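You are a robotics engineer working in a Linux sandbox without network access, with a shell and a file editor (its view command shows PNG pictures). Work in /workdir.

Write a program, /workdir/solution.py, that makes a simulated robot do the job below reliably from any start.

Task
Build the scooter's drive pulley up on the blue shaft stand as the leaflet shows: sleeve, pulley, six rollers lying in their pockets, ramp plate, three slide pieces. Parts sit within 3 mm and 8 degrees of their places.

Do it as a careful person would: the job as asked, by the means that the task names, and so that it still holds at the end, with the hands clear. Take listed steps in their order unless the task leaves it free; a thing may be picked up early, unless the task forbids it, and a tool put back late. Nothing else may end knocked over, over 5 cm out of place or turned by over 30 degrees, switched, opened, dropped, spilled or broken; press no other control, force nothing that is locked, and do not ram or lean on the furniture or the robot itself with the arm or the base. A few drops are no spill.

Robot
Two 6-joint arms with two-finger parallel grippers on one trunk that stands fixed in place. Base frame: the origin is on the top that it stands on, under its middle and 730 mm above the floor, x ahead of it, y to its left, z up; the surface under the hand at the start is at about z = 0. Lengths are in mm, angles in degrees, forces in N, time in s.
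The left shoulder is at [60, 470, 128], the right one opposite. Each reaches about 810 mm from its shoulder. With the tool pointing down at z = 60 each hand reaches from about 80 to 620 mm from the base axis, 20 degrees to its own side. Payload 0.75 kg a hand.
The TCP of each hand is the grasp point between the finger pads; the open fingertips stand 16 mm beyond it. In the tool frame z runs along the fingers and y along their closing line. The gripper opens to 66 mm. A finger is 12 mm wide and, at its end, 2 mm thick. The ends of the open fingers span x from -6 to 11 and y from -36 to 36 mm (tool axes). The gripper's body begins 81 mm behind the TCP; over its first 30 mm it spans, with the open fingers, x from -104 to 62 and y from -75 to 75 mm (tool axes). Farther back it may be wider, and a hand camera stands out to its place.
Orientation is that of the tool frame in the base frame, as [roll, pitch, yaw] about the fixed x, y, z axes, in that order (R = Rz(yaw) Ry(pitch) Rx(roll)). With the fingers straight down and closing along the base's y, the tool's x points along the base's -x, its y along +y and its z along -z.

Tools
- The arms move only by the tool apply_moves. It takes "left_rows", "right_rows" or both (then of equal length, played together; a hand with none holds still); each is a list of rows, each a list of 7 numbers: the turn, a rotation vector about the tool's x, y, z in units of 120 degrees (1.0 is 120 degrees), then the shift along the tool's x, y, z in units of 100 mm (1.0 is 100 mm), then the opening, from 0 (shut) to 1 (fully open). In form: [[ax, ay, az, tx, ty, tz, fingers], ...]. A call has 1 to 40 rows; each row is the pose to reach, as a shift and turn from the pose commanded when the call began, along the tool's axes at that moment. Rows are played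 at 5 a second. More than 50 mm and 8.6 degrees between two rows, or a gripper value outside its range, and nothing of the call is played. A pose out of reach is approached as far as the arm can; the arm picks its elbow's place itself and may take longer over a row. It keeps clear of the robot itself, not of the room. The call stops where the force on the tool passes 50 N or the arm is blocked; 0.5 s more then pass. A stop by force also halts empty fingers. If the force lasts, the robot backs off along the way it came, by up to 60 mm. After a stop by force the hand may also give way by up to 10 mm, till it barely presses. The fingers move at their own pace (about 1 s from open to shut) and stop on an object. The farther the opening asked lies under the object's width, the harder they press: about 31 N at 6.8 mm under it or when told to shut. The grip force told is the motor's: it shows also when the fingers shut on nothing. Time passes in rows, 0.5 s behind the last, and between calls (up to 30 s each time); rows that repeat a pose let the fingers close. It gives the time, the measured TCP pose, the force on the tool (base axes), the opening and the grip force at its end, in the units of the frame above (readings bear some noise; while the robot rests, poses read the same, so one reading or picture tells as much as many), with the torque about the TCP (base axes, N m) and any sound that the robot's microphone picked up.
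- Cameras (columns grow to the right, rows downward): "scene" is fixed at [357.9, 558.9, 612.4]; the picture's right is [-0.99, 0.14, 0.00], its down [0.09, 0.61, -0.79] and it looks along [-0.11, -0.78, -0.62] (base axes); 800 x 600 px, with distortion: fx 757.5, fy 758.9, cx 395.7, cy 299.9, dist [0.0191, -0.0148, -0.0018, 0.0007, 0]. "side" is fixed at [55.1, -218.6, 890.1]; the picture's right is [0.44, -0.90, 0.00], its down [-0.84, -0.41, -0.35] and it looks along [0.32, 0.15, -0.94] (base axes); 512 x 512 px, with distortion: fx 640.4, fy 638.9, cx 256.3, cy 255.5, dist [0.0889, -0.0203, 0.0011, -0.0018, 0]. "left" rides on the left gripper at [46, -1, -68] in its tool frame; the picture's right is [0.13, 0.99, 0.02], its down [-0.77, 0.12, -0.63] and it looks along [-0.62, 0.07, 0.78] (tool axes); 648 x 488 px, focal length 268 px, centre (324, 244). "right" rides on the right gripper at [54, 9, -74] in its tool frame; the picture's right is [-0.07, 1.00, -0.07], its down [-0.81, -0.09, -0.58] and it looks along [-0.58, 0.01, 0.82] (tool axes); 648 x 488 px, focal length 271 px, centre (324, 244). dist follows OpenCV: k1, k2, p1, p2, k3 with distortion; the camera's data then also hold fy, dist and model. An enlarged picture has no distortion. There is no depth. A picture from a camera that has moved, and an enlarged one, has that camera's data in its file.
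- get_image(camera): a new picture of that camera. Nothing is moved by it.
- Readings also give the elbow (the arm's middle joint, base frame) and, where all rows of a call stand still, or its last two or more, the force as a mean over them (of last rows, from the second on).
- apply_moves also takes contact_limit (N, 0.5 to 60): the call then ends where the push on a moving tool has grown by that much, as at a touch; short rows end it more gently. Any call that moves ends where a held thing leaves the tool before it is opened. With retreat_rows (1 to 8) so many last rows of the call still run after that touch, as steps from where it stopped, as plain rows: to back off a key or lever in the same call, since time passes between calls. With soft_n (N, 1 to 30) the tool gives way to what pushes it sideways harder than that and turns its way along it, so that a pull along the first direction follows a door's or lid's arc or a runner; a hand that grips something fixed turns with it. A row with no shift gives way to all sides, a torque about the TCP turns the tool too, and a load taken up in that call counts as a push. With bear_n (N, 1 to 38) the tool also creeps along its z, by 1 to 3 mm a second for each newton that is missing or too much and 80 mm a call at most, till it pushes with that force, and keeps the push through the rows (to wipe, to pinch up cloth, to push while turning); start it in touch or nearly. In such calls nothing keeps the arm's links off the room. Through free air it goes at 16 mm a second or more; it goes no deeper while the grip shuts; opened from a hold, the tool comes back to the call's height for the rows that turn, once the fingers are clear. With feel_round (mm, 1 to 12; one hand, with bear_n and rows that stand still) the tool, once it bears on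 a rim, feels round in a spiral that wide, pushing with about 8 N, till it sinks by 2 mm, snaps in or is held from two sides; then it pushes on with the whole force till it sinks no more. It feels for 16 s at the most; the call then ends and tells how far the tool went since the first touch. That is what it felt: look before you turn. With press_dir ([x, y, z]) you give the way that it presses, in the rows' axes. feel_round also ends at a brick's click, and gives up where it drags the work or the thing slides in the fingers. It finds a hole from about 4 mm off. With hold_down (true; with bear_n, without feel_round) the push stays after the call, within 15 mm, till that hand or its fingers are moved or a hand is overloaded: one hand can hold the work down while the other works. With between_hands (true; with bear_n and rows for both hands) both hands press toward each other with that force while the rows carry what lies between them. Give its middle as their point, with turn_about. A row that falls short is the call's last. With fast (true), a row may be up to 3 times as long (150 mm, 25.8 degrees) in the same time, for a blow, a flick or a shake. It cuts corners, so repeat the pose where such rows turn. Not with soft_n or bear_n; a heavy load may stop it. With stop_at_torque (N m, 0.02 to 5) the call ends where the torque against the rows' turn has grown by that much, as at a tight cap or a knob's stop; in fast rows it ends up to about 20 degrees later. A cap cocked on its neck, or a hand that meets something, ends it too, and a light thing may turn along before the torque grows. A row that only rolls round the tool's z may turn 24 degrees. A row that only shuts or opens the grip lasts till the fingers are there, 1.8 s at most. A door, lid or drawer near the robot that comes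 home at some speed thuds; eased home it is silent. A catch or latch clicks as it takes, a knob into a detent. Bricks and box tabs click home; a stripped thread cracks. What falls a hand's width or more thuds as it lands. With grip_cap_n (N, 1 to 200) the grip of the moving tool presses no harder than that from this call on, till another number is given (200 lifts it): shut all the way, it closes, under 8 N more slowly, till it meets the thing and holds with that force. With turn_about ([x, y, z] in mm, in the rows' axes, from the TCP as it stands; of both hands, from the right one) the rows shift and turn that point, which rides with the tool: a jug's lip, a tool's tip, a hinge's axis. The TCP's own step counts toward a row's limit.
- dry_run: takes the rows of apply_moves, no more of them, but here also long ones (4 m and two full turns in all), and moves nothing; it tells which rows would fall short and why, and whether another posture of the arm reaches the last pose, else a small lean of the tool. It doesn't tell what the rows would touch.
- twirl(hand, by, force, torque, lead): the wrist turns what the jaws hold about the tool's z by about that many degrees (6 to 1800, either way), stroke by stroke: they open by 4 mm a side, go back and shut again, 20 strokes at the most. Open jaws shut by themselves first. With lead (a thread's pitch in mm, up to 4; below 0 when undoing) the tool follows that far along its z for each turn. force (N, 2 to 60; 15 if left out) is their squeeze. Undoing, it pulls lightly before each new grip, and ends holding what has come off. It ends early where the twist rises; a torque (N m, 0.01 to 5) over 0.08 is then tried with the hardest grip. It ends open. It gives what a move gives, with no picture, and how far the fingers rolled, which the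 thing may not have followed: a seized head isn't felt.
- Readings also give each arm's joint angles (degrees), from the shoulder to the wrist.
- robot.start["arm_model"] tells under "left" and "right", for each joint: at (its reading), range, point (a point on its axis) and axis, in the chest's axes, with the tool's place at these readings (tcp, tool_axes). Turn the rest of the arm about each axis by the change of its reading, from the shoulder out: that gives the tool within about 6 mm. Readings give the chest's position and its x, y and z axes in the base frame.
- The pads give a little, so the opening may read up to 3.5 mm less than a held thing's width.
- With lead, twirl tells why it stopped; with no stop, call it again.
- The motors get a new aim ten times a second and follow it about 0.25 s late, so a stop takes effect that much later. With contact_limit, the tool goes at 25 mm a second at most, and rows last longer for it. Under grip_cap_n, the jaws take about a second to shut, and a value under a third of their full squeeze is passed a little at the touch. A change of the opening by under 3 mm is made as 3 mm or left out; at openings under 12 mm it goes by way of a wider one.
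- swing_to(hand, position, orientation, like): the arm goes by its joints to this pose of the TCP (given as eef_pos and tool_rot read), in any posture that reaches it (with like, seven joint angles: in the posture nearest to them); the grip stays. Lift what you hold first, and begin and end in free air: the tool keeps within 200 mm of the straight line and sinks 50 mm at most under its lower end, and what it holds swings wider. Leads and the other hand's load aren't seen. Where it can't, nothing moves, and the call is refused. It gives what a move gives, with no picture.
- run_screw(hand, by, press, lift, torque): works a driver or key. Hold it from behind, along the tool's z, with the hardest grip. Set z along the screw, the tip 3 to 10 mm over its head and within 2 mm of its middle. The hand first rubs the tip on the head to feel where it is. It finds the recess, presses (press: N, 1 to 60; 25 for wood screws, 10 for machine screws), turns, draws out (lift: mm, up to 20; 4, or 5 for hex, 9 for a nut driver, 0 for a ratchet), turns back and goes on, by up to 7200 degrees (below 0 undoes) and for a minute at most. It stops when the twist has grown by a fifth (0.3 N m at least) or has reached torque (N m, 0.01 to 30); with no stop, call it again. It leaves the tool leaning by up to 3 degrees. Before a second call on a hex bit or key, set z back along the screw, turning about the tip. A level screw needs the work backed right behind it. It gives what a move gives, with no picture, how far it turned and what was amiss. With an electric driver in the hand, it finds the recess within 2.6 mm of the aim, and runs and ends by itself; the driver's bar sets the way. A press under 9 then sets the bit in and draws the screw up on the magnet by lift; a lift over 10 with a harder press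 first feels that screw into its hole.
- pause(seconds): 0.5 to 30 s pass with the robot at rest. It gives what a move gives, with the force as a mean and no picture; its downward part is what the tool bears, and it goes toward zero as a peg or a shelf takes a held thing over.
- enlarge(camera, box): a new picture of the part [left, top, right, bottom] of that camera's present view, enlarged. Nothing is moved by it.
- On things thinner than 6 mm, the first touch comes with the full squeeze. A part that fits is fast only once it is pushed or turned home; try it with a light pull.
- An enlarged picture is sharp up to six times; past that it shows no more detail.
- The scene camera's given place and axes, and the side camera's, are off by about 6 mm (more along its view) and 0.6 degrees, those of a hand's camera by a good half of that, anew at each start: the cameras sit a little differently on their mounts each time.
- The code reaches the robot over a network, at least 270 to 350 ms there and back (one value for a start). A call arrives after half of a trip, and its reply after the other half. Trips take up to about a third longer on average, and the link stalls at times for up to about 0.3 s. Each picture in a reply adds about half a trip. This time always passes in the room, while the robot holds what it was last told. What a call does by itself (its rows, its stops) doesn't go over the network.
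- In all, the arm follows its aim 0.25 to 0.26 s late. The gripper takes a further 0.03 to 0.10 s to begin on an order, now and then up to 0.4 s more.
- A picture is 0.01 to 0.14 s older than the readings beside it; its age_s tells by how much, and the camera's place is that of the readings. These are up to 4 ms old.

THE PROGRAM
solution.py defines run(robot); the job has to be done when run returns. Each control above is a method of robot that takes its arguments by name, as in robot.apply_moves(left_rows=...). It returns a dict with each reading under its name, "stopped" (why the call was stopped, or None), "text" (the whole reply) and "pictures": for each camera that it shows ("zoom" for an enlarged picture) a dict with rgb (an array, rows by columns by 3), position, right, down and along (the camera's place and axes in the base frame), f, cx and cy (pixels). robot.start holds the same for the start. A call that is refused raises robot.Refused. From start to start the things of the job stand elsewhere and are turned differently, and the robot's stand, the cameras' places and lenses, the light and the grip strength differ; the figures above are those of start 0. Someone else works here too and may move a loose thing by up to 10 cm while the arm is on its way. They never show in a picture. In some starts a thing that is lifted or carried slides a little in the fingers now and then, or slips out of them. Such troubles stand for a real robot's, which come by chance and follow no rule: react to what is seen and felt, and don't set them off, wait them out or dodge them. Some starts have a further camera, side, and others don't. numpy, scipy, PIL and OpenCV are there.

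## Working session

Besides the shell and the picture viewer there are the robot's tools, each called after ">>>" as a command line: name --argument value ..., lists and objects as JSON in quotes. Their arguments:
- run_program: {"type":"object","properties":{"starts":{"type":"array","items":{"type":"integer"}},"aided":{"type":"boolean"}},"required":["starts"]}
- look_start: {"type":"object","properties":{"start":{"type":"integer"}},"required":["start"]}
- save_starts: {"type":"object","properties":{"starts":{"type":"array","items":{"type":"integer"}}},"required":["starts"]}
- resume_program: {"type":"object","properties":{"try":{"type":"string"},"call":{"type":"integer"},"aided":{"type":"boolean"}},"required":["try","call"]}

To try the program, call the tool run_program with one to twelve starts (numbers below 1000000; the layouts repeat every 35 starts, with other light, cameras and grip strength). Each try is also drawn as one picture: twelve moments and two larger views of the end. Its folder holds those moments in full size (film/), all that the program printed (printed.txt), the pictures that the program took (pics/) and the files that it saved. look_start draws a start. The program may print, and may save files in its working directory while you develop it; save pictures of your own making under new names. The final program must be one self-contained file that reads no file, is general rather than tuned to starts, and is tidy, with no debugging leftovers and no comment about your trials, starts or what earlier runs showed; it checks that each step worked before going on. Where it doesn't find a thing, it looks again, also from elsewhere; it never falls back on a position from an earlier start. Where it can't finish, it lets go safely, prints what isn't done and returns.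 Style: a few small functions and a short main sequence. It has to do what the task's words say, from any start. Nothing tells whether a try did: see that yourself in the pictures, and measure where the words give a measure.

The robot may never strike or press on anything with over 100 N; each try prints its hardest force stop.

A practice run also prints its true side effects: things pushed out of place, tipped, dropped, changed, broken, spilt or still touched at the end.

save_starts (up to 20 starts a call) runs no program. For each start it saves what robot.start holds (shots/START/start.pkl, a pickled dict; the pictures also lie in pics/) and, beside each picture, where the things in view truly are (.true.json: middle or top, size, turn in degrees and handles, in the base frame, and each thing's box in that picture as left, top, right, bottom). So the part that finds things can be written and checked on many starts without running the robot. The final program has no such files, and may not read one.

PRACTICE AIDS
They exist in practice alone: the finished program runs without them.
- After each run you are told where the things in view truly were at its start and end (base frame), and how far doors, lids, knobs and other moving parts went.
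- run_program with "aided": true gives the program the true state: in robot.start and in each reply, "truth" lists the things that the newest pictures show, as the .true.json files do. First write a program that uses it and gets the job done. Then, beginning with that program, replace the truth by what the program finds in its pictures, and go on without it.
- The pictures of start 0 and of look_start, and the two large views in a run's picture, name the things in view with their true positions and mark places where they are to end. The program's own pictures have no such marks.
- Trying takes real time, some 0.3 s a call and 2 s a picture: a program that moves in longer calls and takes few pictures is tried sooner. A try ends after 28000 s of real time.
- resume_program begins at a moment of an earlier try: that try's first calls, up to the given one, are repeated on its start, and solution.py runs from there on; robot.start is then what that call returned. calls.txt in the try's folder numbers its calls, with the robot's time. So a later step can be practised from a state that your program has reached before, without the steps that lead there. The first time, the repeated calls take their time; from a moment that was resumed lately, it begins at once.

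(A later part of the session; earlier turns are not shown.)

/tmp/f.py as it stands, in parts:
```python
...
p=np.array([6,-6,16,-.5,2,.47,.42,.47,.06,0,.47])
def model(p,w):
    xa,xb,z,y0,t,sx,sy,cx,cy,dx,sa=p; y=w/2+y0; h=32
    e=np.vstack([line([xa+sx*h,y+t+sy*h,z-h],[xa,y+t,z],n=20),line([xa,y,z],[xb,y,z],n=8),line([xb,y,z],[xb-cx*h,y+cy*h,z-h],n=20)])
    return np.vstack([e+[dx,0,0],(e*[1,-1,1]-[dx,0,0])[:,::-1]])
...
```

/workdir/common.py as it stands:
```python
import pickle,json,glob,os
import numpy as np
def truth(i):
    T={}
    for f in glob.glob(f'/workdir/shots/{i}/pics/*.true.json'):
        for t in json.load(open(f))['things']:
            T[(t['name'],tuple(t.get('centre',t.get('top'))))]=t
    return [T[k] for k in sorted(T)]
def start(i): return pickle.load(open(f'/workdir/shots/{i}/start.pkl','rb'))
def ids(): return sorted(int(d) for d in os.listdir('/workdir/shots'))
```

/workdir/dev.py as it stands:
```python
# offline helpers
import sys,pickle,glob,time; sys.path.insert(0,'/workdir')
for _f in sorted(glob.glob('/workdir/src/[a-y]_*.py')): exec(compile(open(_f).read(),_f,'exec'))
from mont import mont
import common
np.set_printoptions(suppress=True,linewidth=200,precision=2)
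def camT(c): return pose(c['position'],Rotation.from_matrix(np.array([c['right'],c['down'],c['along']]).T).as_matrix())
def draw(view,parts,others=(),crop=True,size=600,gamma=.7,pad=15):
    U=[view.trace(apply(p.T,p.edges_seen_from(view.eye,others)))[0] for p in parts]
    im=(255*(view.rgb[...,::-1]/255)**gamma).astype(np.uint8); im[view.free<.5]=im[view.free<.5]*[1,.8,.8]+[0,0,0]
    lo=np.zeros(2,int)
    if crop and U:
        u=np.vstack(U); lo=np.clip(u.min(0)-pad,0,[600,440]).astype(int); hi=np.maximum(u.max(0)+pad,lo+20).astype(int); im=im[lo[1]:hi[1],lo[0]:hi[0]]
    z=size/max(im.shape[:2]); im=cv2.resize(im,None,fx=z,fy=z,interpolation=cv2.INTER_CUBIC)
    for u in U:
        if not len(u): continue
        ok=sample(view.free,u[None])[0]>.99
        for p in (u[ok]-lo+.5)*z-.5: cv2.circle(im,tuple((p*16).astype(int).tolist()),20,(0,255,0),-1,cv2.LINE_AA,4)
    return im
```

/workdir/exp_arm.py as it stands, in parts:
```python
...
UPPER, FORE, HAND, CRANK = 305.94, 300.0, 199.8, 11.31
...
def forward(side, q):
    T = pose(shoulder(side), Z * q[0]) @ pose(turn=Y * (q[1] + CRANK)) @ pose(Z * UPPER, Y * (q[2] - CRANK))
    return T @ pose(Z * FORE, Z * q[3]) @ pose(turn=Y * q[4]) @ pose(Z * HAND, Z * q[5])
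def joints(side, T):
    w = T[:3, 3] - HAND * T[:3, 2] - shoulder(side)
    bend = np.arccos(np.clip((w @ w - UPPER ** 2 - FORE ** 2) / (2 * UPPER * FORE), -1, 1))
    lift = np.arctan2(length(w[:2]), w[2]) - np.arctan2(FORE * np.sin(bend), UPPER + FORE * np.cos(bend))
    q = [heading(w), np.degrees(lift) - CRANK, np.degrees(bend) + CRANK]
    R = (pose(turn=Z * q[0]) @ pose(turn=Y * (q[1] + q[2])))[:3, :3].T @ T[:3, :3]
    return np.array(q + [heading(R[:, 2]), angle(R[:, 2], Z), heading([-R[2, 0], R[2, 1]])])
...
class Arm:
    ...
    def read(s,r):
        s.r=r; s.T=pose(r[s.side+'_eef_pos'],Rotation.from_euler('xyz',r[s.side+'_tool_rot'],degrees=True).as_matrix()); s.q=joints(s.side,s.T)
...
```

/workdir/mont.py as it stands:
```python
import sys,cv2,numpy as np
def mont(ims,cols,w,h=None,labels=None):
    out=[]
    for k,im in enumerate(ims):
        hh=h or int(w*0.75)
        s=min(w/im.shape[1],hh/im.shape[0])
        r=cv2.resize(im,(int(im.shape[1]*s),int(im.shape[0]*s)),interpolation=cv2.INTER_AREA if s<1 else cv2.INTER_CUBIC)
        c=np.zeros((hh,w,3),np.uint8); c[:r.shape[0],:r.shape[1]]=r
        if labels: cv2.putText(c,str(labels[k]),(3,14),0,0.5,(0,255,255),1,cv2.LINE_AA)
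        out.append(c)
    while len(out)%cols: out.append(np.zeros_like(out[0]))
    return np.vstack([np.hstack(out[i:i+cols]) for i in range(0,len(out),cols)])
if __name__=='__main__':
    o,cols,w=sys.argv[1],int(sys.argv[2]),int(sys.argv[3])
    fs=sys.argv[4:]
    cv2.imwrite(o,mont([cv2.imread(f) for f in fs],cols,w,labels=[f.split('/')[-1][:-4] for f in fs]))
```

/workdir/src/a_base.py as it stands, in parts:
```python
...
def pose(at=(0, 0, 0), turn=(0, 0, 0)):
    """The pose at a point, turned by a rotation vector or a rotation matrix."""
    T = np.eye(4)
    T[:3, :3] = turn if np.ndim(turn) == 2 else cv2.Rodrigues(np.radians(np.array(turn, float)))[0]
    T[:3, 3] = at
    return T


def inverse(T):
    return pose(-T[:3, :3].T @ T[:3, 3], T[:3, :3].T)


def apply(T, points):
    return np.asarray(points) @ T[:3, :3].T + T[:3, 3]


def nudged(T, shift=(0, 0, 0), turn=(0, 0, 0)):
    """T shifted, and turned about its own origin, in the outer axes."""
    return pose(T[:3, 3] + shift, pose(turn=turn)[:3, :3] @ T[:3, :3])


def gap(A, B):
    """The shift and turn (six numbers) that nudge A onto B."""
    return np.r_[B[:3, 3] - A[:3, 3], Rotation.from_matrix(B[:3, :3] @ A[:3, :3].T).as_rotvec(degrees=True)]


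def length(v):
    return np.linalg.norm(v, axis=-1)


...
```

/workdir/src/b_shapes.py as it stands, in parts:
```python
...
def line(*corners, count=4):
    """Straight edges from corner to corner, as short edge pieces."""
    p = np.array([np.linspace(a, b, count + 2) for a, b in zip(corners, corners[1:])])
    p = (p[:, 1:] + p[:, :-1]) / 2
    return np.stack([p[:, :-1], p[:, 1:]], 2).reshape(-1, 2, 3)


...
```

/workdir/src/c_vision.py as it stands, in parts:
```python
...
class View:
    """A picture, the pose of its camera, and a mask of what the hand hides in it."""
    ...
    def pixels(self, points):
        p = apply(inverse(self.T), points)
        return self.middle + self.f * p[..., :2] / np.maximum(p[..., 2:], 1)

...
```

View /workdir/v/a.png

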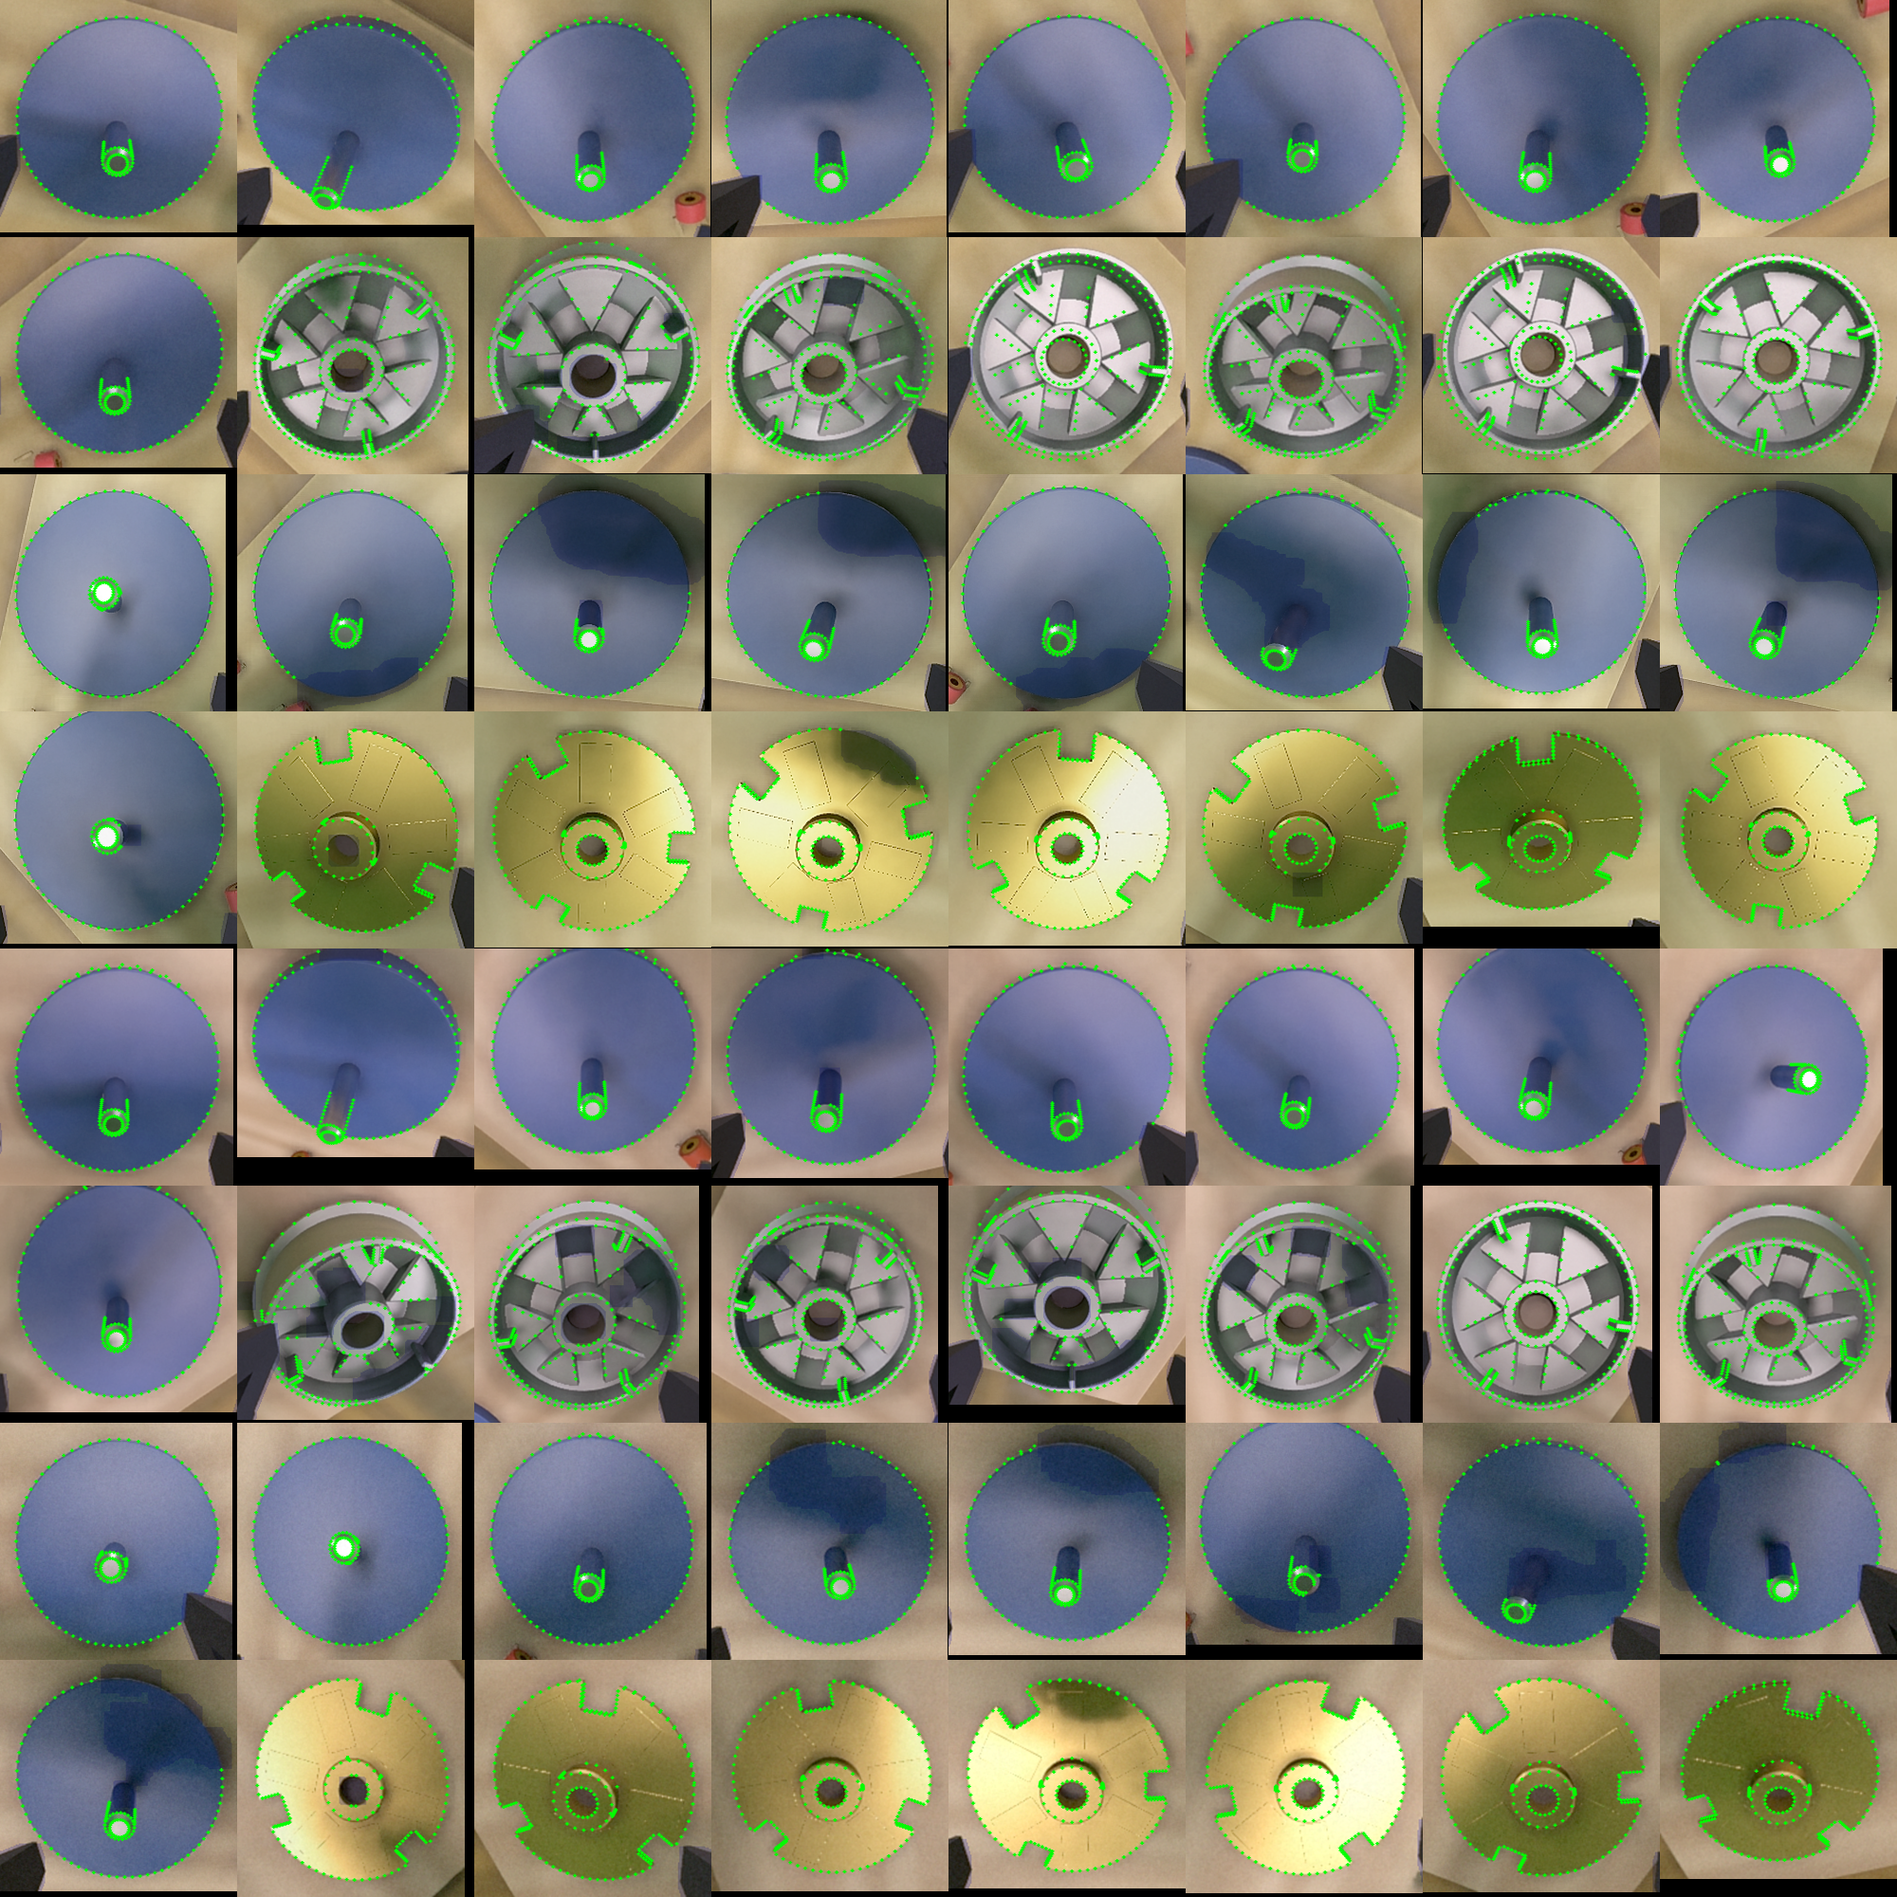

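```bash
cd /workdir && cat > t/c2.py <<'E'
exec(open("/workdir/dev.py").read())
exec(open("/workdir/exp_arm.py").read())
from scipy.optimize import least_squares
O=pickle.load(open('/tmp/cal.pkl','rb'))
def run(model,npar,sig,show=False):
  for s in (9,15):
    for side in('left','right'):
        D=[O[k] for k in O if k[:2]==(s,side) and O[k]['score']>.6]
        def res(x,raw=False):
            R=[]
            for d in D:
                mount=inverse(d['tool'])@d['cam']
                true=model(side,d,x[19:])
                rel=inverse(d['cam'])@d['T']; rel[:3,3]*=1+x[18]/100
                T=true@nudged(mount,x[:3],x[3:6])@rel
                o=6 if d['name']=='stand' else 12
                g=gap(nudged(d['true'],x[o:o+3],x[o+3:o+6]),T)
                if d['name']=='stand': g[5]=0
                R.append(g)
            R=np.array(R)
            if raw: return R
            return np.r_[(R/[.3,.3,.5,.3,.3,.3]).ravel(),x/np.r_[[3]*3,[.35]*3,.4,.4,.4,.05,.05,1,.4,.4,.4,.3,.3,.4,.3,sig]]
        r=least_squares(res,np.zeros(19+npar)); R=res(r.x,True)
        print(s,side,'cost',round(r.cost),'rms',R.std(0),'mount',r.x[:6],'sc',r.x[18:19],'par',r.x[19:])
        if show: print(np.c_[R,[d['q'] for d in D],[d['q']-d['aim'] for d in D]])
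print('joint offsets'); run(lambda side,d,p: forward(side,d['q']+p),6,[3]*6)
print('nudge'); run(lambda side,d,p: nudged(d['tool'],p[:3],p[3:]),6,[8]*3+[4]*3)
print('joint offsets+nudge'); run(lambda side,d,p: nudged(forward(side,d['q']+p[:6]),p[6:9],p[9:]),12,[3]*6+[8]*3+[4]*3)
print('joint offsets+gains'); run(lambda side,d,p: forward(side,d['q']+p[:6]+p[6:]*(d['q']-[-55 if side=='left' else 55,35,70,0,75,0])/100),12,[3]*6+[2]*6)
E
python3 t/c2.py
```

```text
joint offsets
9 left cost 188 rms [0.33 0.36 0.7  0.31 0.43 1.11] mount [-3.53 -5.09 -2.2   0.1   0.23  0.04] sc [0.13] par [ 1.82 -0.45  0.82 -4.99 -0.31 -1.29]
9 right cost 67 rms [0.41 0.32 0.63 0.25 0.22 0.07] mount [-3.05 -1.98  2.25  0.15  0.22  0.03] sc [0.18] par [-1.07  0.25 -0.3   1.48  1.7  -0.12]
15 left cost 81 rms [0.39 0.35 0.64 0.32 0.38 0.19] mount [-0.1  -3.1  -3.71  0.    0.3   0.08] sc [0.26] par [ 0.27 -0.08  0.1  -1.22 -0.19  3.31]
15 right cost 120 rms [0.56 0.61 0.86 0.18 0.2  0.08] mount [ 0.56 -0.4  -1.82 -0.13  0.    0.01] sc [0.43] par [ 0.55  1.42 -1.54 -3.82  2.85  0.31]
nudge
9 left cost 517 rms [0.62 1.13 2.05 0.48 0.51 1.11] mount [-2.91 -3.08  0.01  0.14  0.02  3.14] sc [-0.23] par [-2.43  1.83  1.08 -2.5   5.13  9.46]
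9 right cost 166 rms [0.64 0.74 0.93 0.24 0.27 0.17] mount [-2.98 -2.29  6.97  0.24  0.15 -0.76] sc [0.25] par [ 1.66 -5.48  4.21 -0.89  2.17 -2.14]
15 left cost 139 rms [0.39 0.49 0.69 0.32 0.42 0.2 ] mount [ 0.01 -0.6  -3.97  0.01  0.26  3.2 ] sc [0.24] par [-1.25 -0.07 -0.07 -1.16  1.15  2.  ]
15 right cost 402 rms [0.98 0.98 1.8  0.31 0.36 0.23] mount [-0.02  1.06  6.71 -0.17 -0.13  1.85] sc [0.01] par [ 3.81 -4.95  4.04 -4.7  -2.34  4.65]
joint offsets+nudge
9 left cost 145 rms [0.28 0.28 0.44 0.28 0.47 1.1 ] mount [-3.39 -5.1  -1.89  0.12  0.22  0.05] sc [0.26] par [ 1.25  0.65 -0.08 -4.49  0.04 -0.67  1.15  5.13  4.13 -1.01  0.41  1.2 ]
9 right cost 57 rms [0.42 0.3  0.6  0.24 0.22 0.07] mount [-3.04 -2.04  1.7   0.13  0.24  0.03] sc [0.11] par [-0.44  0.34 -0.25  1.33  1.84  0.17  4.95 -2.13  0.22  0.41  0.17  0.02]
15 left cost 63 rms [0.38 0.32 0.53 0.3  0.41 0.18] mount [ 0.04 -3.01 -4.99  0.04  0.27  0.08] sc [0.26] par [ 0.12  0.57 -0.28 -0.74  0.21  3.8  -0.28  0.98  1.88 -1.12  0.25  0.82]
15 right cost 66 rms [0.45 0.4  0.47 0.14 0.18 0.08] mount [ 0.41 -0.37 -0.87 -0.19  0.06  0.01] sc [0.2] par [ 1.26  0.31 -0.33 -3.84  2.64  0.77  8.05  1.61 -2.68 -0.37  0.18 -0.49]
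joint offsets+gains
9 left cost 139 rms [0.39 0.38 0.42 0.27 0.42 0.99] mount [-3.47 -4.95 -2.72  0.15  0.27  0.04] sc [0.2] par [ 1.87 -0.72  1.66 -5.03 -0.79 -0.96  0.34  0.87 -0.86  0.47 -0.83  0.75]
9 right cost 61 rms [0.41 0.3  0.62 0.26 0.21 0.06] mount [-3.21 -2.06  2.46  0.14  0.26  0.02] sc [-0.02] par [-1.15  0.15 -0.26  1.57  1.77 -0.24  0.23 -1.19 -1.12  0.48 -1.17 -0.07]
15 left cost 73 rms [0.39 0.38 0.56 0.32 0.37 0.17] mount [-0.05 -3.08 -4.18  0.02  0.32  0.08] sc [0.3] par [ 0.22 -0.29  0.55 -1.2  -0.5   3.37 -0.34  0.18 -0.46  0.03 -0.39  0.1 ]
15 right cost 76 rms [0.47 0.41 0.5  0.18 0.22 0.11] mount [ 0.32 -0.5  -3.4  -0.2   0.08  0.01] sc [0.12] par [ 0.52  1.97 -2.24 -3.78  3.26  0.66 -1.05 -1.69 -0.48  0.47 -0.87 -0.08]
```

```bash
cd /workdir && sed -i '/^print(/d' t/c2.py && sed -i "s/O\[k\]\['score'\]>.6/O[k]['score']>.7/" t/c2.py && cat >> t/c2.py <<'E'
def torque(side,q):
    def h(q):
        T=forward(side,q); e=UPPER*np.cos(np.radians(q[1]+CRANK)); w=apply(T,[0,0,-HAND])[2]
        return (1.0*apply(T,[-15,0,-110])[2]+.5*w+1.0*e)*9.81e-3
    return np.array([(h(q+d)-h(q))/np.radians(.01) for d in np.eye(6)*.01])
print('offsets'); run(lambda side,d,p: forward(side,d['q']+p),6,[3]*6)
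for k,d in O.items(): d['tq']=torque(k[1],d['q'])
print('sag'); run(lambda side,d,p: forward(side,d['q']+p[:6]+p[6:]*d['tq']),12,[3]*6+[1]*6)
print('sag+lash'); run(lambda side,d,p: forward(side,d['q']+p[:6]+p[6:12]*d['tq']+p[12:]*np.sign(d['q']-d['aim']-[0,.25,.2,0,0.1,0])),18,[3]*6+[1]*12)
E
python3 t/c2.py; python3 /tmp/f.py
```

```text
offsets
9 left cost 73 rms [0.28 0.38 0.72 0.31 0.37 0.09] mount [-3.57 -5.2  -2.33  0.13  0.26  0.04] sc [0.25] par [ 1.84 -0.51  0.93 -5.04 -0.41 -1.96]
9 right cost 67 rms [0.41 0.32 0.63 0.25 0.22 0.07] mount [-3.05 -1.98  2.25  0.15  0.22  0.03] sc [0.18] par [-1.07  0.25 -0.3   1.48  1.7  -0.12]
15 left cost 81 rms [0.39 0.35 0.64 0.32 0.38 0.19] mount [-0.1  -3.1  -3.71  0.    0.3   0.08] sc [0.26] par [ 0.27 -0.08  0.1  -1.22 -0.19  3.31]
15 right cost 102 rms [0.56 0.57 0.74 0.15 0.23 0.09] mount [ 0.34 -0.36 -1.24 -0.15  0.02  0.01] sc [0.25] par [ 0.72  1.51 -1.76 -4.07  2.98  0.45]
sag
9 left cost 44 rms [0.26 0.28 0.54 0.35 0.34 0.05] mount [-3.45 -5.2  -1.91  0.14  0.26  0.04] sc [0.25] par [ 1.92 -2.62 -0.59 -5.14 -1.07 -1.82 -0.   -0.19 -0.55  0.09  0.89 -0.01]
9 right cost 63 rms [0.4  0.29 0.62 0.24 0.22 0.07] mount [-3.12 -2.02  2.46  0.14  0.23  0.03] sc [0.17] par [-1.07  0.34 -0.35  1.48  1.81 -0.07  0.    0.    0.02  0.02 -0.51 -0.07]
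15 left cost 70 rms [0.39 0.34 0.58 0.32 0.37 0.2 ] mount [-0.14 -3.09 -3.25 -0.    0.31  0.08] sc [0.31] par [ 0.24 -1.14 -0.76 -1.19 -0.52  3.26  0.   -0.08 -0.31  0.04  0.11  0.14]
15 right cost 79 rms [0.44 0.55 0.44 0.15 0.25 0.09] mount [ 0.24 -0.44 -2.23 -0.16  0.1   0.01] sc [0.08] par [ 0.66  2.86 -3.39 -3.98  3.2   0.43  0.    0.1  -0.28  0.56 -0.22 -0.13]
sag+lash
9 left cost 41 rms [0.23 0.29 0.48 0.34 0.33 0.06] mount [-3.56 -5.05 -1.53  0.15  0.27  0.04] sc [0.17] par [ 1.9  -2.67 -0.55 -5.08 -1.01 -1.66  0.   -0.2  -0.53  0.04  0.77 -0.01  0.01  0.03  0.04 -0.05  0.04  0.  ]
9 right cost 59 rms [0.4  0.27 0.57 0.24 0.21 0.07] mount [-3.2  -2.12  2.65  0.13  0.21  0.03] sc [0.14] par [-1.09  0.38 -1.59  1.52  1.89 -0.   -0.    0.01 -0.25 -0.07 -0.36 -0.09  0.    0.01 -0.04  0.02 -0.07 -0.06]
15 left cost 57 rms [0.25 0.3  0.59 0.31 0.35 0.2 ] mount [-0.33 -3.1  -2.39 -0.    0.27  0.09] sc [0.3] par [ 0.27 -1.26 -0.8  -1.31 -0.39  3.3   0.   -0.09 -0.29 -0.34 -0.17  0.07  0.04  0.01  0.01  0.09 -0.   -0.02]
15 right cost 67 rms [0.34 0.52 0.42 0.16 0.23 0.1 ] mount [ 0.28 -0.56 -2.76 -0.19  0.14  0.01] sc [0.01] par [ 0.65  2.84 -2.76 -3.96  3.08  0.34  0.    0.1  -0.16  0.66 -0.02 -0.12  0.03  0.01  0.05  0.02 -0.02 -0.03]
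{'xa': 7.306, 'xb': -2.485, 'z': 17.383, 'y0': -0.116, 't': 2.274, 'sx': 0.202, 'sy': 0.434, 'cx': 0.361, 'cy': 0.101, 'dx': -0.01, 'sa': 0.47} 0.13607293367385864 [-0.   -1.04  0.    0.01  0.    0.01] [2.67 2.16 3.74 0.09 0.04 0.13] [5.97 5.5  8.83 0.41 0.1  0.34]
[[-1.26 -5.5  -1.65  0.05 -0.1  -0.16]
 [-2.75 -1.19  3.93  0.41 -0.03  0.14]
 [ 0.72 -2.84 -0.98  0.04 -0.01 -0.03]
 [ 0.41 -0.46  0.69 -0.21 -0.05 -0.17]]
[[-1.75 -5.43 -1.61 -0.08 -0.04  0.34]
 [-2.55 -1.87  3.76  0.08 -0.02 -0.05]
 [ 0.63 -2.89 -0.59  0.04 -0.   -0.  ]
 [ 0.53  0.28  1.13 -0.   -0.01 -0.01]]
```

```bash
cd /workdir && python3 - <<'E'
exec(open("/workdir/dev.py").read())
ims=[]
for s in (9,15):
  L=[l for l in pickle.load(open(f'runs/006_start{s}/log.pkl','rb')) if l['tag']=='pic']
  for side in('left','right'):
    P=[l for l in L if l['side']==side]
    print([l['w'] for l in P]); print([ (l['pic']['f'],l['pic']['cx'],l['pic']['cy']) for l in P[8:11]])
    print(np.array([gap(np.eye(4),inverse(l['T'])@camT(l['pic'])) for l in P]).std(0))
    A=np.array([l['pic']['rgb'] for l in P if not l['zoom']])
    ims.append((255*(A.mean(0)[150:330,200:560,::-1]/255)**.6).astype(np.uint8))
cv2.imwrite('v/a.png',mont(ims,2,900,450))
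E
```

```text
[66.0, 66.0, 66.0, 66.0, 66.0, 66.0, 66.0, 66.0, 66.0, 66.0, 33.0, 16.9, 66.0, 66.0, 66.0, 66.0, 66.0, 66.0, 66.0]
[(301.2, 324.0, 244.0), (602.3, 324.0, 268.0), (602.3, 324.0, 268.0)]
[0.19 0.18 0.13 0.04 0.04 0.03]
[66.0, 66.0, 66.0, 66.0, 66.0, 66.0, 66.0, 66.0, 66.0, 66.0, 33.0, 16.9, 65.5, 65.5, 65.5, 65.5, 65.5, 65.5, 65.5]
[(321.4, 324.0, 244.0), (642.7, 324.0, 268.0), (642.7, 324.0, 268.0)]
[0.18 0.12 0.16 0.04 0.07 0.03]
[65.9, 65.9, 65.9, 65.9, 65.9, 65.9, 65.9, 65.9, 65.9, 65.9, 33.0, 16.0, 65.9, 65.9, 65.9, 65.9, 65.9, 65.9, 65.9]
[(328.6, 324.0, 244.0), (657.1, 324.0, 268.0), (657.1, 324.0, 268.0)]
[0.13 0.11 0.15 0.03 0.04 0.02]
[65.9, 65.9, 65.9, 65.9, 65.9, 65.9, 65.9, 65.9, 65.9, 65.9, 33.0, 17.0, 65.5, 65.5, 65.5, 65.5, 65.5, 65.5, 65.5]
[(323.3, 324.0, 244.0), (646.7, 324.0, 268.0), (646.7, 324.0, 268.0)]
[0.15 0.16 0.18 0.06 0.05 0.03]
```

View /workdir/v/a.png

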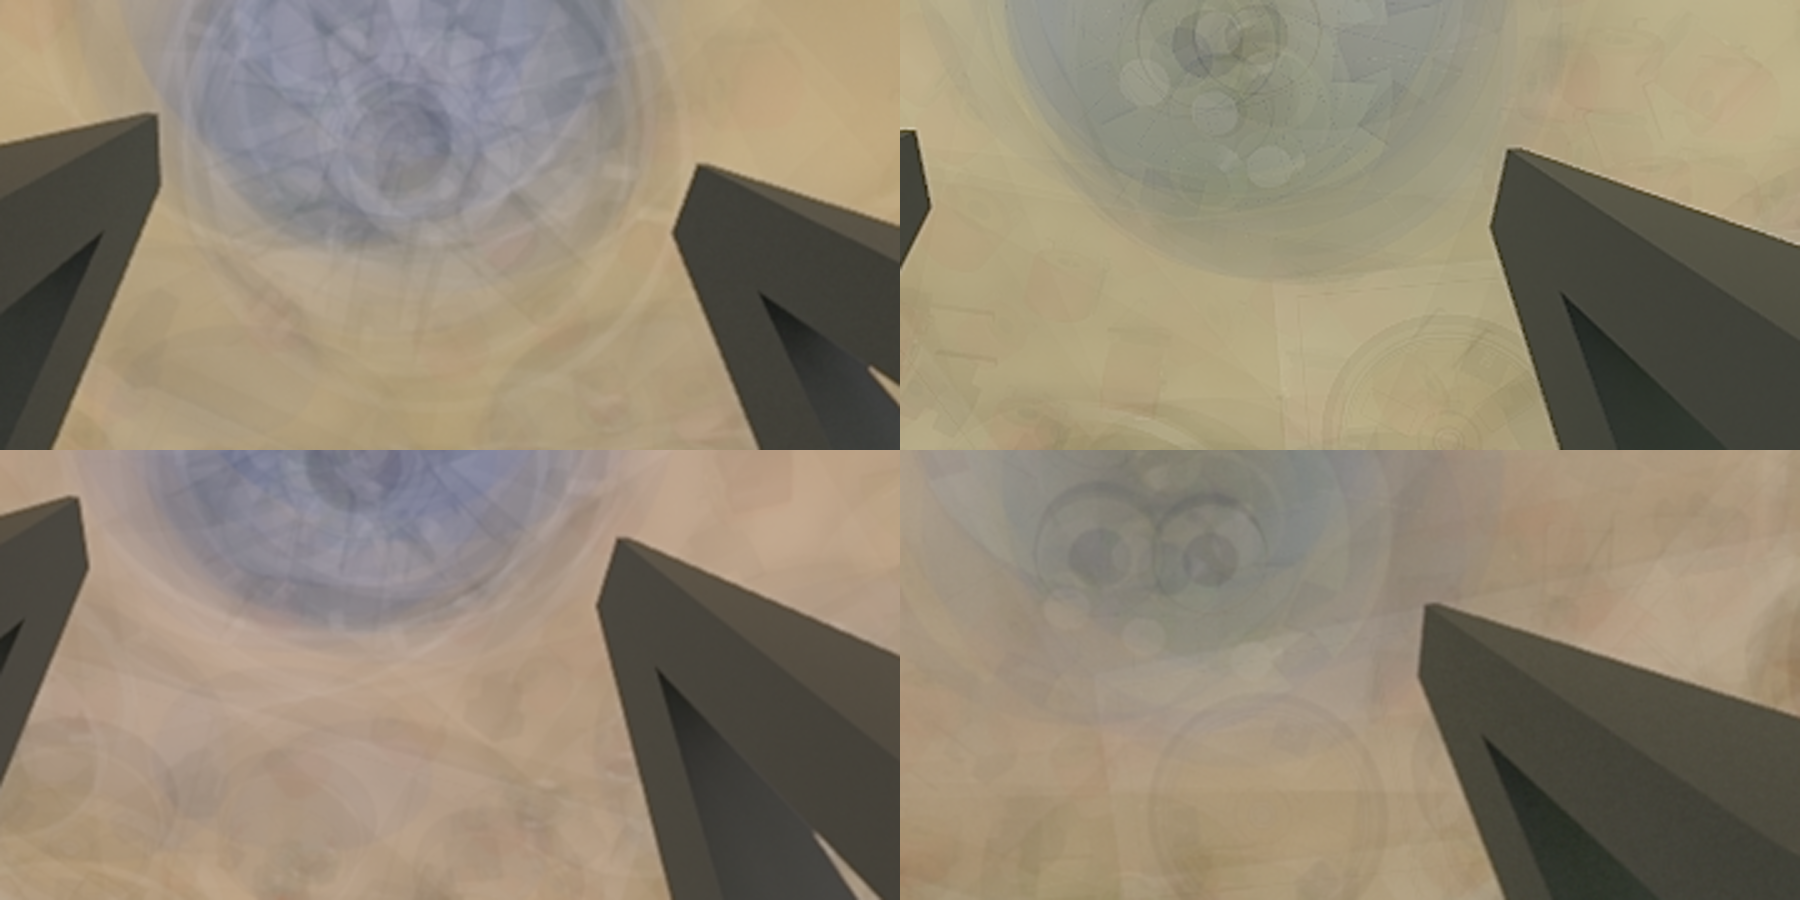

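```bash
cd /workdir && python3 - <<'E'
exec(open("/workdir/dev.py").read())
S=common.start(0)
for side in ('left','right'):
    m=S['arm_model'][side]; print(m if side=='left' else [j['range'] for j in m['joints']])
rows=[]
for i in range(35):
    tr=common.truth(i); lf=[t for t in tr if 'leaflet' in t['name']][0]; a=np.radians(lf['yaw']+90); n=np.array([np.cos(a),np.sin(a)])
    for t in tr:
        if any(k in t['name'] for k in('roller','slide','sleeve','plate','drive')):
            c=np.array(t['centre'][:2]); d=min(length(c-[60,470]),length(c-[60,-470])); g=(np.array(lf['centre'][:2])-c)@n-96.5
            rows.append((i,t['name'].split()[1],t['centre'],round(d),round(g),t['yaw'],t['tilt']))
for r in rows:
    if r[3]>600 or r[4]<35 or (r[1]=='slide' and r[6]>3) or (r[1]=='roller' and abs(r[6]-90)>3): print(*r)
C=np.array([r[2] for r in rows]); print(C.min(0),C.max(0))
print(np.array([[*common.start(i)[h+'_eef_pos'],common.start(i)[h+'_tool_rot'][2]] for i in range(0,35,4) for h in('left','right')]).reshape(-1,8))
E
```

```text
{'at': [62.19, 33.01, 0.0, 32.9, 0.07, 115.51, 61.68], 'range': [[-175.0, 175.0], [-104.0, 70.0], [0.0, 0.0], [2.0, 178.0], [-175.0, 175.0], [-105.0, 126.0], [-175.0, 175.0]], 'point': [[60.0, 470.0, -48.0], [60.0, 470.0, 0.0], [60.0, 470.0, 0.0], [159.6, 281.3, 219.2], [244.8, 119.8, 300.8], [287.3, 39.1, 341.6], [286.0, 41.3, 236.9]], 'axis': [[0.0, 0.0, -1.0], [0.8845, 0.4666, 0.0], [0.0, 0.0, 0.0], [0.8845, 0.4666, 0.0], [-0.426, 0.8074, -0.4082], [0.8847, 0.4661, -0.0012], [0.0125, -0.0213, 0.9997]], 'slides': [False, False, False, False, False, False, False], 'tcp': [284.9, 43.3, 142.0], 'tool_axes': [[-0.9999, 0.0084, 0.0119], [0.0087, 0.9997, 0.0212], [-0.0117, 0.0213, -0.9997]]}Traceback (most recent call last):
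  File "<stdin>", line 4, in <module>
KeyError: 'joints'
```

```bash
cd /workdir && python3 - <<'E'
exec(open("/workdir/dev.py").read())
rows=[]
for i in range(35):
    tr=common.truth(i); lf=[t for t in tr if 'leaflet' in t['name']][0]; a=np.radians(lf['yaw']+90); n=np.array([np.cos(a),np.sin(a)])
    for t in tr:
        if any(k in t['name'] for k in('roller','slide','sleeve','plate','drive')):
            c=np.array(t['centre'][:2]); d=min(length(c-[60,470]),length(c-[60,-470])); g=(np.array(lf['centre'][:2])-c)@n-96.5
            rows.append((i,t['name'].split()[1],*map(int,t['centre']),round(d),round(g),int(t['yaw']),t['tilt']))
print('; '.join(' '.join(map(str,r)) for r in rows if r[5]>600 or r[6]<30 or (r[1]=='slide' and r[8]>3) or (r[1]=='roller' and abs(r[8]-90)>3)))
C=np.array([r[2:5] for r in rows]); print(C.min(0),C.max(0))
print(np.array([[*common.start(i)[h+'_eef_pos'],common.start(i)[h+'_tool_rot'][2]] for i in range(0,35,7) for h in('left','right')]).reshape(-1,8))
E
```

```text
6 slide 494 53 4 602 31 42 0; 8 slide 492 174 4 524 27 11 0; 14 slide 461 6 11 613 43 64 0; 16 slide 494 -6 6 635 22 -178 0; 17 slide 396 96 2 503 29 -31 0; 18 slide 487 124 7 550 26 -7 0; 22 slide 511 164 7 545 18 81 75; 24 slide 488 92 4 571 29 150 0; 24 slide 507 55 3 610 13 109 90; 25 slide 402 175 9 452 29 -98 0; 25 sleeve 410 1 15 585 27 176 0; 26 slide 476 -10 10 620 30 110 0; 26 sleeve 471 178 16 504 29 14 0; 27 slide 481 101 7 560 12 121 140; 28 sleeve 472 201 15 492 25 94 0; 29 slide 468 107 3 546 29 148 0; 29 slide 472 155 3 519 22 162 0; 31 slide 409 -25 10 566 29 -41 0; 32 slide 483 95 11 565 24 -37 0
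[ 153 -263    2] [511 293  29]
[[ 284.8   43.1  269.8  179.5  383.9 -292.3  219.3 -179.9]
 [ 326.3  135.3  217.2  179.7  357.9 -214.5  218.7 -179.7]
 [ 307.3  174.5  246.2  179.8  332.1 -115.5  209.7 -179.6]
 [ 335.7  106.2  208.9  179.6  314.8 -157.   209.3 -179.5]
 [ 315.4  159.8  266.7  179.7  327.2 -129.4  215.3 -179.5]]
```

```bash
cd /workdir && python3 - <<'E'
exec(open("/workdir/dev.py").read())
L=pickle.load(open('runs/009_start15/log.pkl','rb'))
for tag in('ramp4','ramp0','z'):
    P=[l for l in L if l['tag']==tag]; print(tag)
    for a,b in list(zip(P,P[1:]))[:26]: print(b['q']-a['q'],b['T'][:3,3]-a['T'][:3,3])
E
```

```text
ramp4
[ 0.01 -0.02  0.04  0.   -0.01  0.01] [0.  0.1 0. ]
[0. 0. 0. 0. 0. 0.] [0. 0. 0.]
[0. 0. 0. 0. 0. 0.] [0. 0. 0.]
[-0.04 -0.01  0.39  0.05 -0.29 -0.05] [-0.4  0.4 -1.9]
[ 0.    0.    0.02  0.   -0.02 -0.  ] [ 0.   0.  -0.1]
[-0.01  0.05 -0.14 -0.04  0.58  0.  ] [-0.9  1.2  0.3]
[ 0.02 -0.07  0.01  0.11  0.23  0.01] [0.1 1.  0.6]
[-0.02  0.05 -0.08  0.05  0.12 -0.02] [0.  0.1 0. ]
[ 0.01  0.01 -0.02  0.    0.01  0.01] [0.1 0.  0. ]
[ 0.01  0.   -0.01 -0.05 -0.08  0.12] [ 0.1 -0.3  0. ]
[0. 0. 0. 0. 0. 0.] [0. 0. 0.]
[0. 0. 0. 0. 0. 0.] [0. 0. 0.]
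[-0.01 -0.04 -0.2  -0.01  0.61  0.  ] [-0.7  1.1  1.5]
[ 0.02  0.   -0.01 -0.05 -0.08  0.02] [ 0.1 -0.3  0. ]
[0. 0. 0. 0. 0. 0.] [0. 0. 0.]
[0. 0. 0. 0. 0. 0.] [0. 0. 0.]
[-0.01 -0.06  0.1   0.03 -0.18 -0.02] [ 0.1 -0.2  0. ]
[-0.03  0.07 -0.12 -0.    0.05 -0.03] [-0.1 -0.4  0. ]
[0. 0. 0. 0. 0. 0.] [0. 0. 0.]
[0. 0. 0. 0. 0. 0.] [0. 0. 0.]
[0. 0. 0. 0. 0. 0.] [0. 0. 0.]
[ 0.03 -0.06  0.12  0.06  0.6  -0.06] [-0.8  2.5  0. ]
[0. 0. 0. 0. 0. 0.] [0. 0. 0.]
[0. 0. 0. 0. 0. 0.] [0. 0. 0.]
[0. 0. 0. 0. 0. 0.] [0. 0. 0.]
[ 0.01 -0.02  0.04  0.   -0.01  0.01] [0.  0.1 0. ]
ramp0
[0. 0. 0. 0. 0. 0.] [0. 0. 0.]
[0. 0. 0. 0. 0. 0.] [0. 0. 0.]
[ 0.06  0.05 -0.11  0.03  0.28  0.08] [0.3 0.8 0.2]
[ 0.01  0.01 -0.02  0.    0.01  0.01] [0.1 0.  0. ]
[ 0.03 -0.01  0.02 -0.01 -0.   -0.07] [0.2 0.2 0. ]
[ 0.01  0.01 -0.02  0.    0.01  0.01] [0.1 0.  0. ]
[0. 0. 0. 0. 0. 0.] [0. 0. 0.]
[0. 0. 0. 0. 0. 0.] [0. 0. 0.]
[-0.02 -0.03 -0.04  0.05  0.16 -0.02] [-0.2  0.3  0.5]
[ 0.15  0.01 -0.06  0.    0.04  0.06] [1.2 0.6 0.2]
[0. 0. 0. 0. 0. 0.] [0. 0. 0.]
[0. 0. 0. 0. 0. 0.] [0. 0. 0.]
[ 0.06  0.02 -0.03  0.    0.01  0.06] [0.5 0.2 0. ]
[0. 0. 0. 0. 0. 0.] [0. 0. 0.]
[ 0.05 -0.06  0.12 -0.05 -0.5  -0.08] [ 0.8 -1.  -0.2]
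[ 0.01  0.01 -0.02  0.    0.01  0.01] [0.1 0.  0. ]
[0. 0. 0. 0. 0. 0.] [0. 0. 0.]
[ 0.17  0.07 -0.1  -0.    0.03 -0.03] [ 1.4  0.5 -0.1]
[0. 0. 0. 0. 0. 0.] [0. 0. 0.]
[ 0.03 -0.04  0.06 -0.05 -0.11  0.03] [ 0.1 -0.1  0. ]
[0. 0. 0. 0. 0. 0.] [0. 0. 0.]
[0. 0. 0. 0. 0. 0.] [0. 0. 0.]
[-0.02  0.02 -0.02  0.05  0.09 -0.02] [-0.1  0.2  0. ]
[ 0.07 -0.06  0.11 -0.15  0.28  0.  ] [-0.6  1.3  0. ]
[ 0.03 -0.02  0.03  0.   -0.01  0.03] [0.2 0.2 0. ]
[ 0.15  0.05 -0.26  0.    0.21  0.07] [1.3 0.4 0.9]
z
[0. 0. 0. 0. 0. 0.] [0. 0. 0.]
[ 0.    0.02  0.08  0.   -0.1  -0.01] [ 0.   0.  -0.6]
[ 0.01  0.04  0.09  0.   -0.13  0.  ] [ 0.1  0.  -0.8]
[0. 0. 0. 0. 0. 0.] [0. 0. 0.]
[-0.03 -0.04  0.4   0.05 -0.28 -0.06] [-0.4  0.6 -1.7]
[ 0.01 -0.02  0.05  0.   -0.03  0.  ] [ 0.   0.1 -0.1]
[0. 0. 0. 0. 0. 0.] [0. 0. 0.]
[0. 0. 0. 0. 0. 0.] [0. 0. 0.]
[ 0.    0.01 -0.01 -0.01  0.01 -0.1 ] [0. 0. 0.]
[ 0.03 -0.03  0.51 -0.06 -0.21  0.02] [-0.7  1.3 -2.3]
[-0.01 -0.01  0.03 -0.   -0.02 -0.01] [-0.1  0.  -0.1]
[0. 0. 0. 0. 0. 0.] [0. 0. 0.]
[0. 0. 0. 0. 0. 0.] [0. 0. 0.]
[-0.03 -0.06  0.12  0.06 -0.33 -0.06] [ 0.3 -0.6 -0.1]
[ 0.    0.03 -0.04  0.    0.01  0.  ] [ 0.1 -0.1 -0.1]
[0. 0. 0. 0. 0. 0.] [0. 0. 0.]
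[ 0.01 -0.02  0.03  0.   -0.01  0.  ] [0.  0.1 0. ]
[0. 0. 0. 0. 0. 0.] [0. 0. 0.]
[0. 0. 0. 0. 0. 0.] [0. 0. 0.]
[0. 0. 0. 0. 0. 0.] [0. 0. 0.]
[0. 0. 0. 0. 0. 0.] [0. 0. 0.]
[0. 0. 0. 0. 0. 0.] [0. 0. 0.]
[0. 0. 0. 0. 0. 0.] [0. 0. 0.]
[ 0.    0.04  0.16  0.   -0.2  -0.01] [ 0.   0.  -1.2]
[0. 0. 0. 0. 0. 0.] [0. 0. 0.]
[0. 0. 0. 0. 0. 0.] [0. 0. 0.]
```

```bash
cd /workdir && python3 - <<'E'
exec(open("/workdir/dev.py").read())
exec(open("/workdir/exp_arm.py").read())
off={(9,'left'):[1.84,-.51,.93,-5.04,-.41,-1.96],(9,'right'):[-1.07,.25,-.3,1.48,1.7,-.12],(15,'left'):[.27,-.08,.1,-1.22,-.19,3.31],(15,'right'):[.72,1.51,-1.76,-4.07,2.98,.45]}
def box(x,y,z): return np.array(list(itertools.product(x,y,z)),float)
B=[box((-25,35),(-72,72),(-75,-111)),box((-125,-60),(-25,25),(-95,-145)),box((40,66),(-15,15),(-62,-88))]
ims=[]
for (s,side),o in off.items():
    S=common.start(s); T=pose(S[side+'_eef_pos'],Rotation.from_euler('xyz',S[side+'_tool_rot'],degrees=True).as_matrix()); T=forward(side,joints(side,T)+o)
    for cam in('scene','side'):
        if cam not in S['pictures']: continue
        c=S['pictures'][cam]; v=View(c,camT(c)); im=cv2.resize((255*(c['rgb'][...,::-1]/255)**.6).astype(np.uint8),None,fx=2,fy=2)
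        for b in B:
            u=(v.pixels(apply(T,b))*2).astype(int)
            for i in range(8):
                for j in (1,2,4):
                    if not i&j: cv2.line(im,tuple(u[i].tolist()),tuple(u[i|j].tolist()),(0,255,0),1)
        m=(v.pixels(apply(T,[-20,0,-80]))*2).astype(int); im=cv2.copyMakeBorder(im,500,500,500,500,0); m+=500
        ims.append(im[m[1]-330:m[1]+330,m[0]-330:m[0]+330])
cv2.imwrite('v/a.png',mont([i for i in ims if i.size],4,480,480))
E
```

```text
(no output)
```

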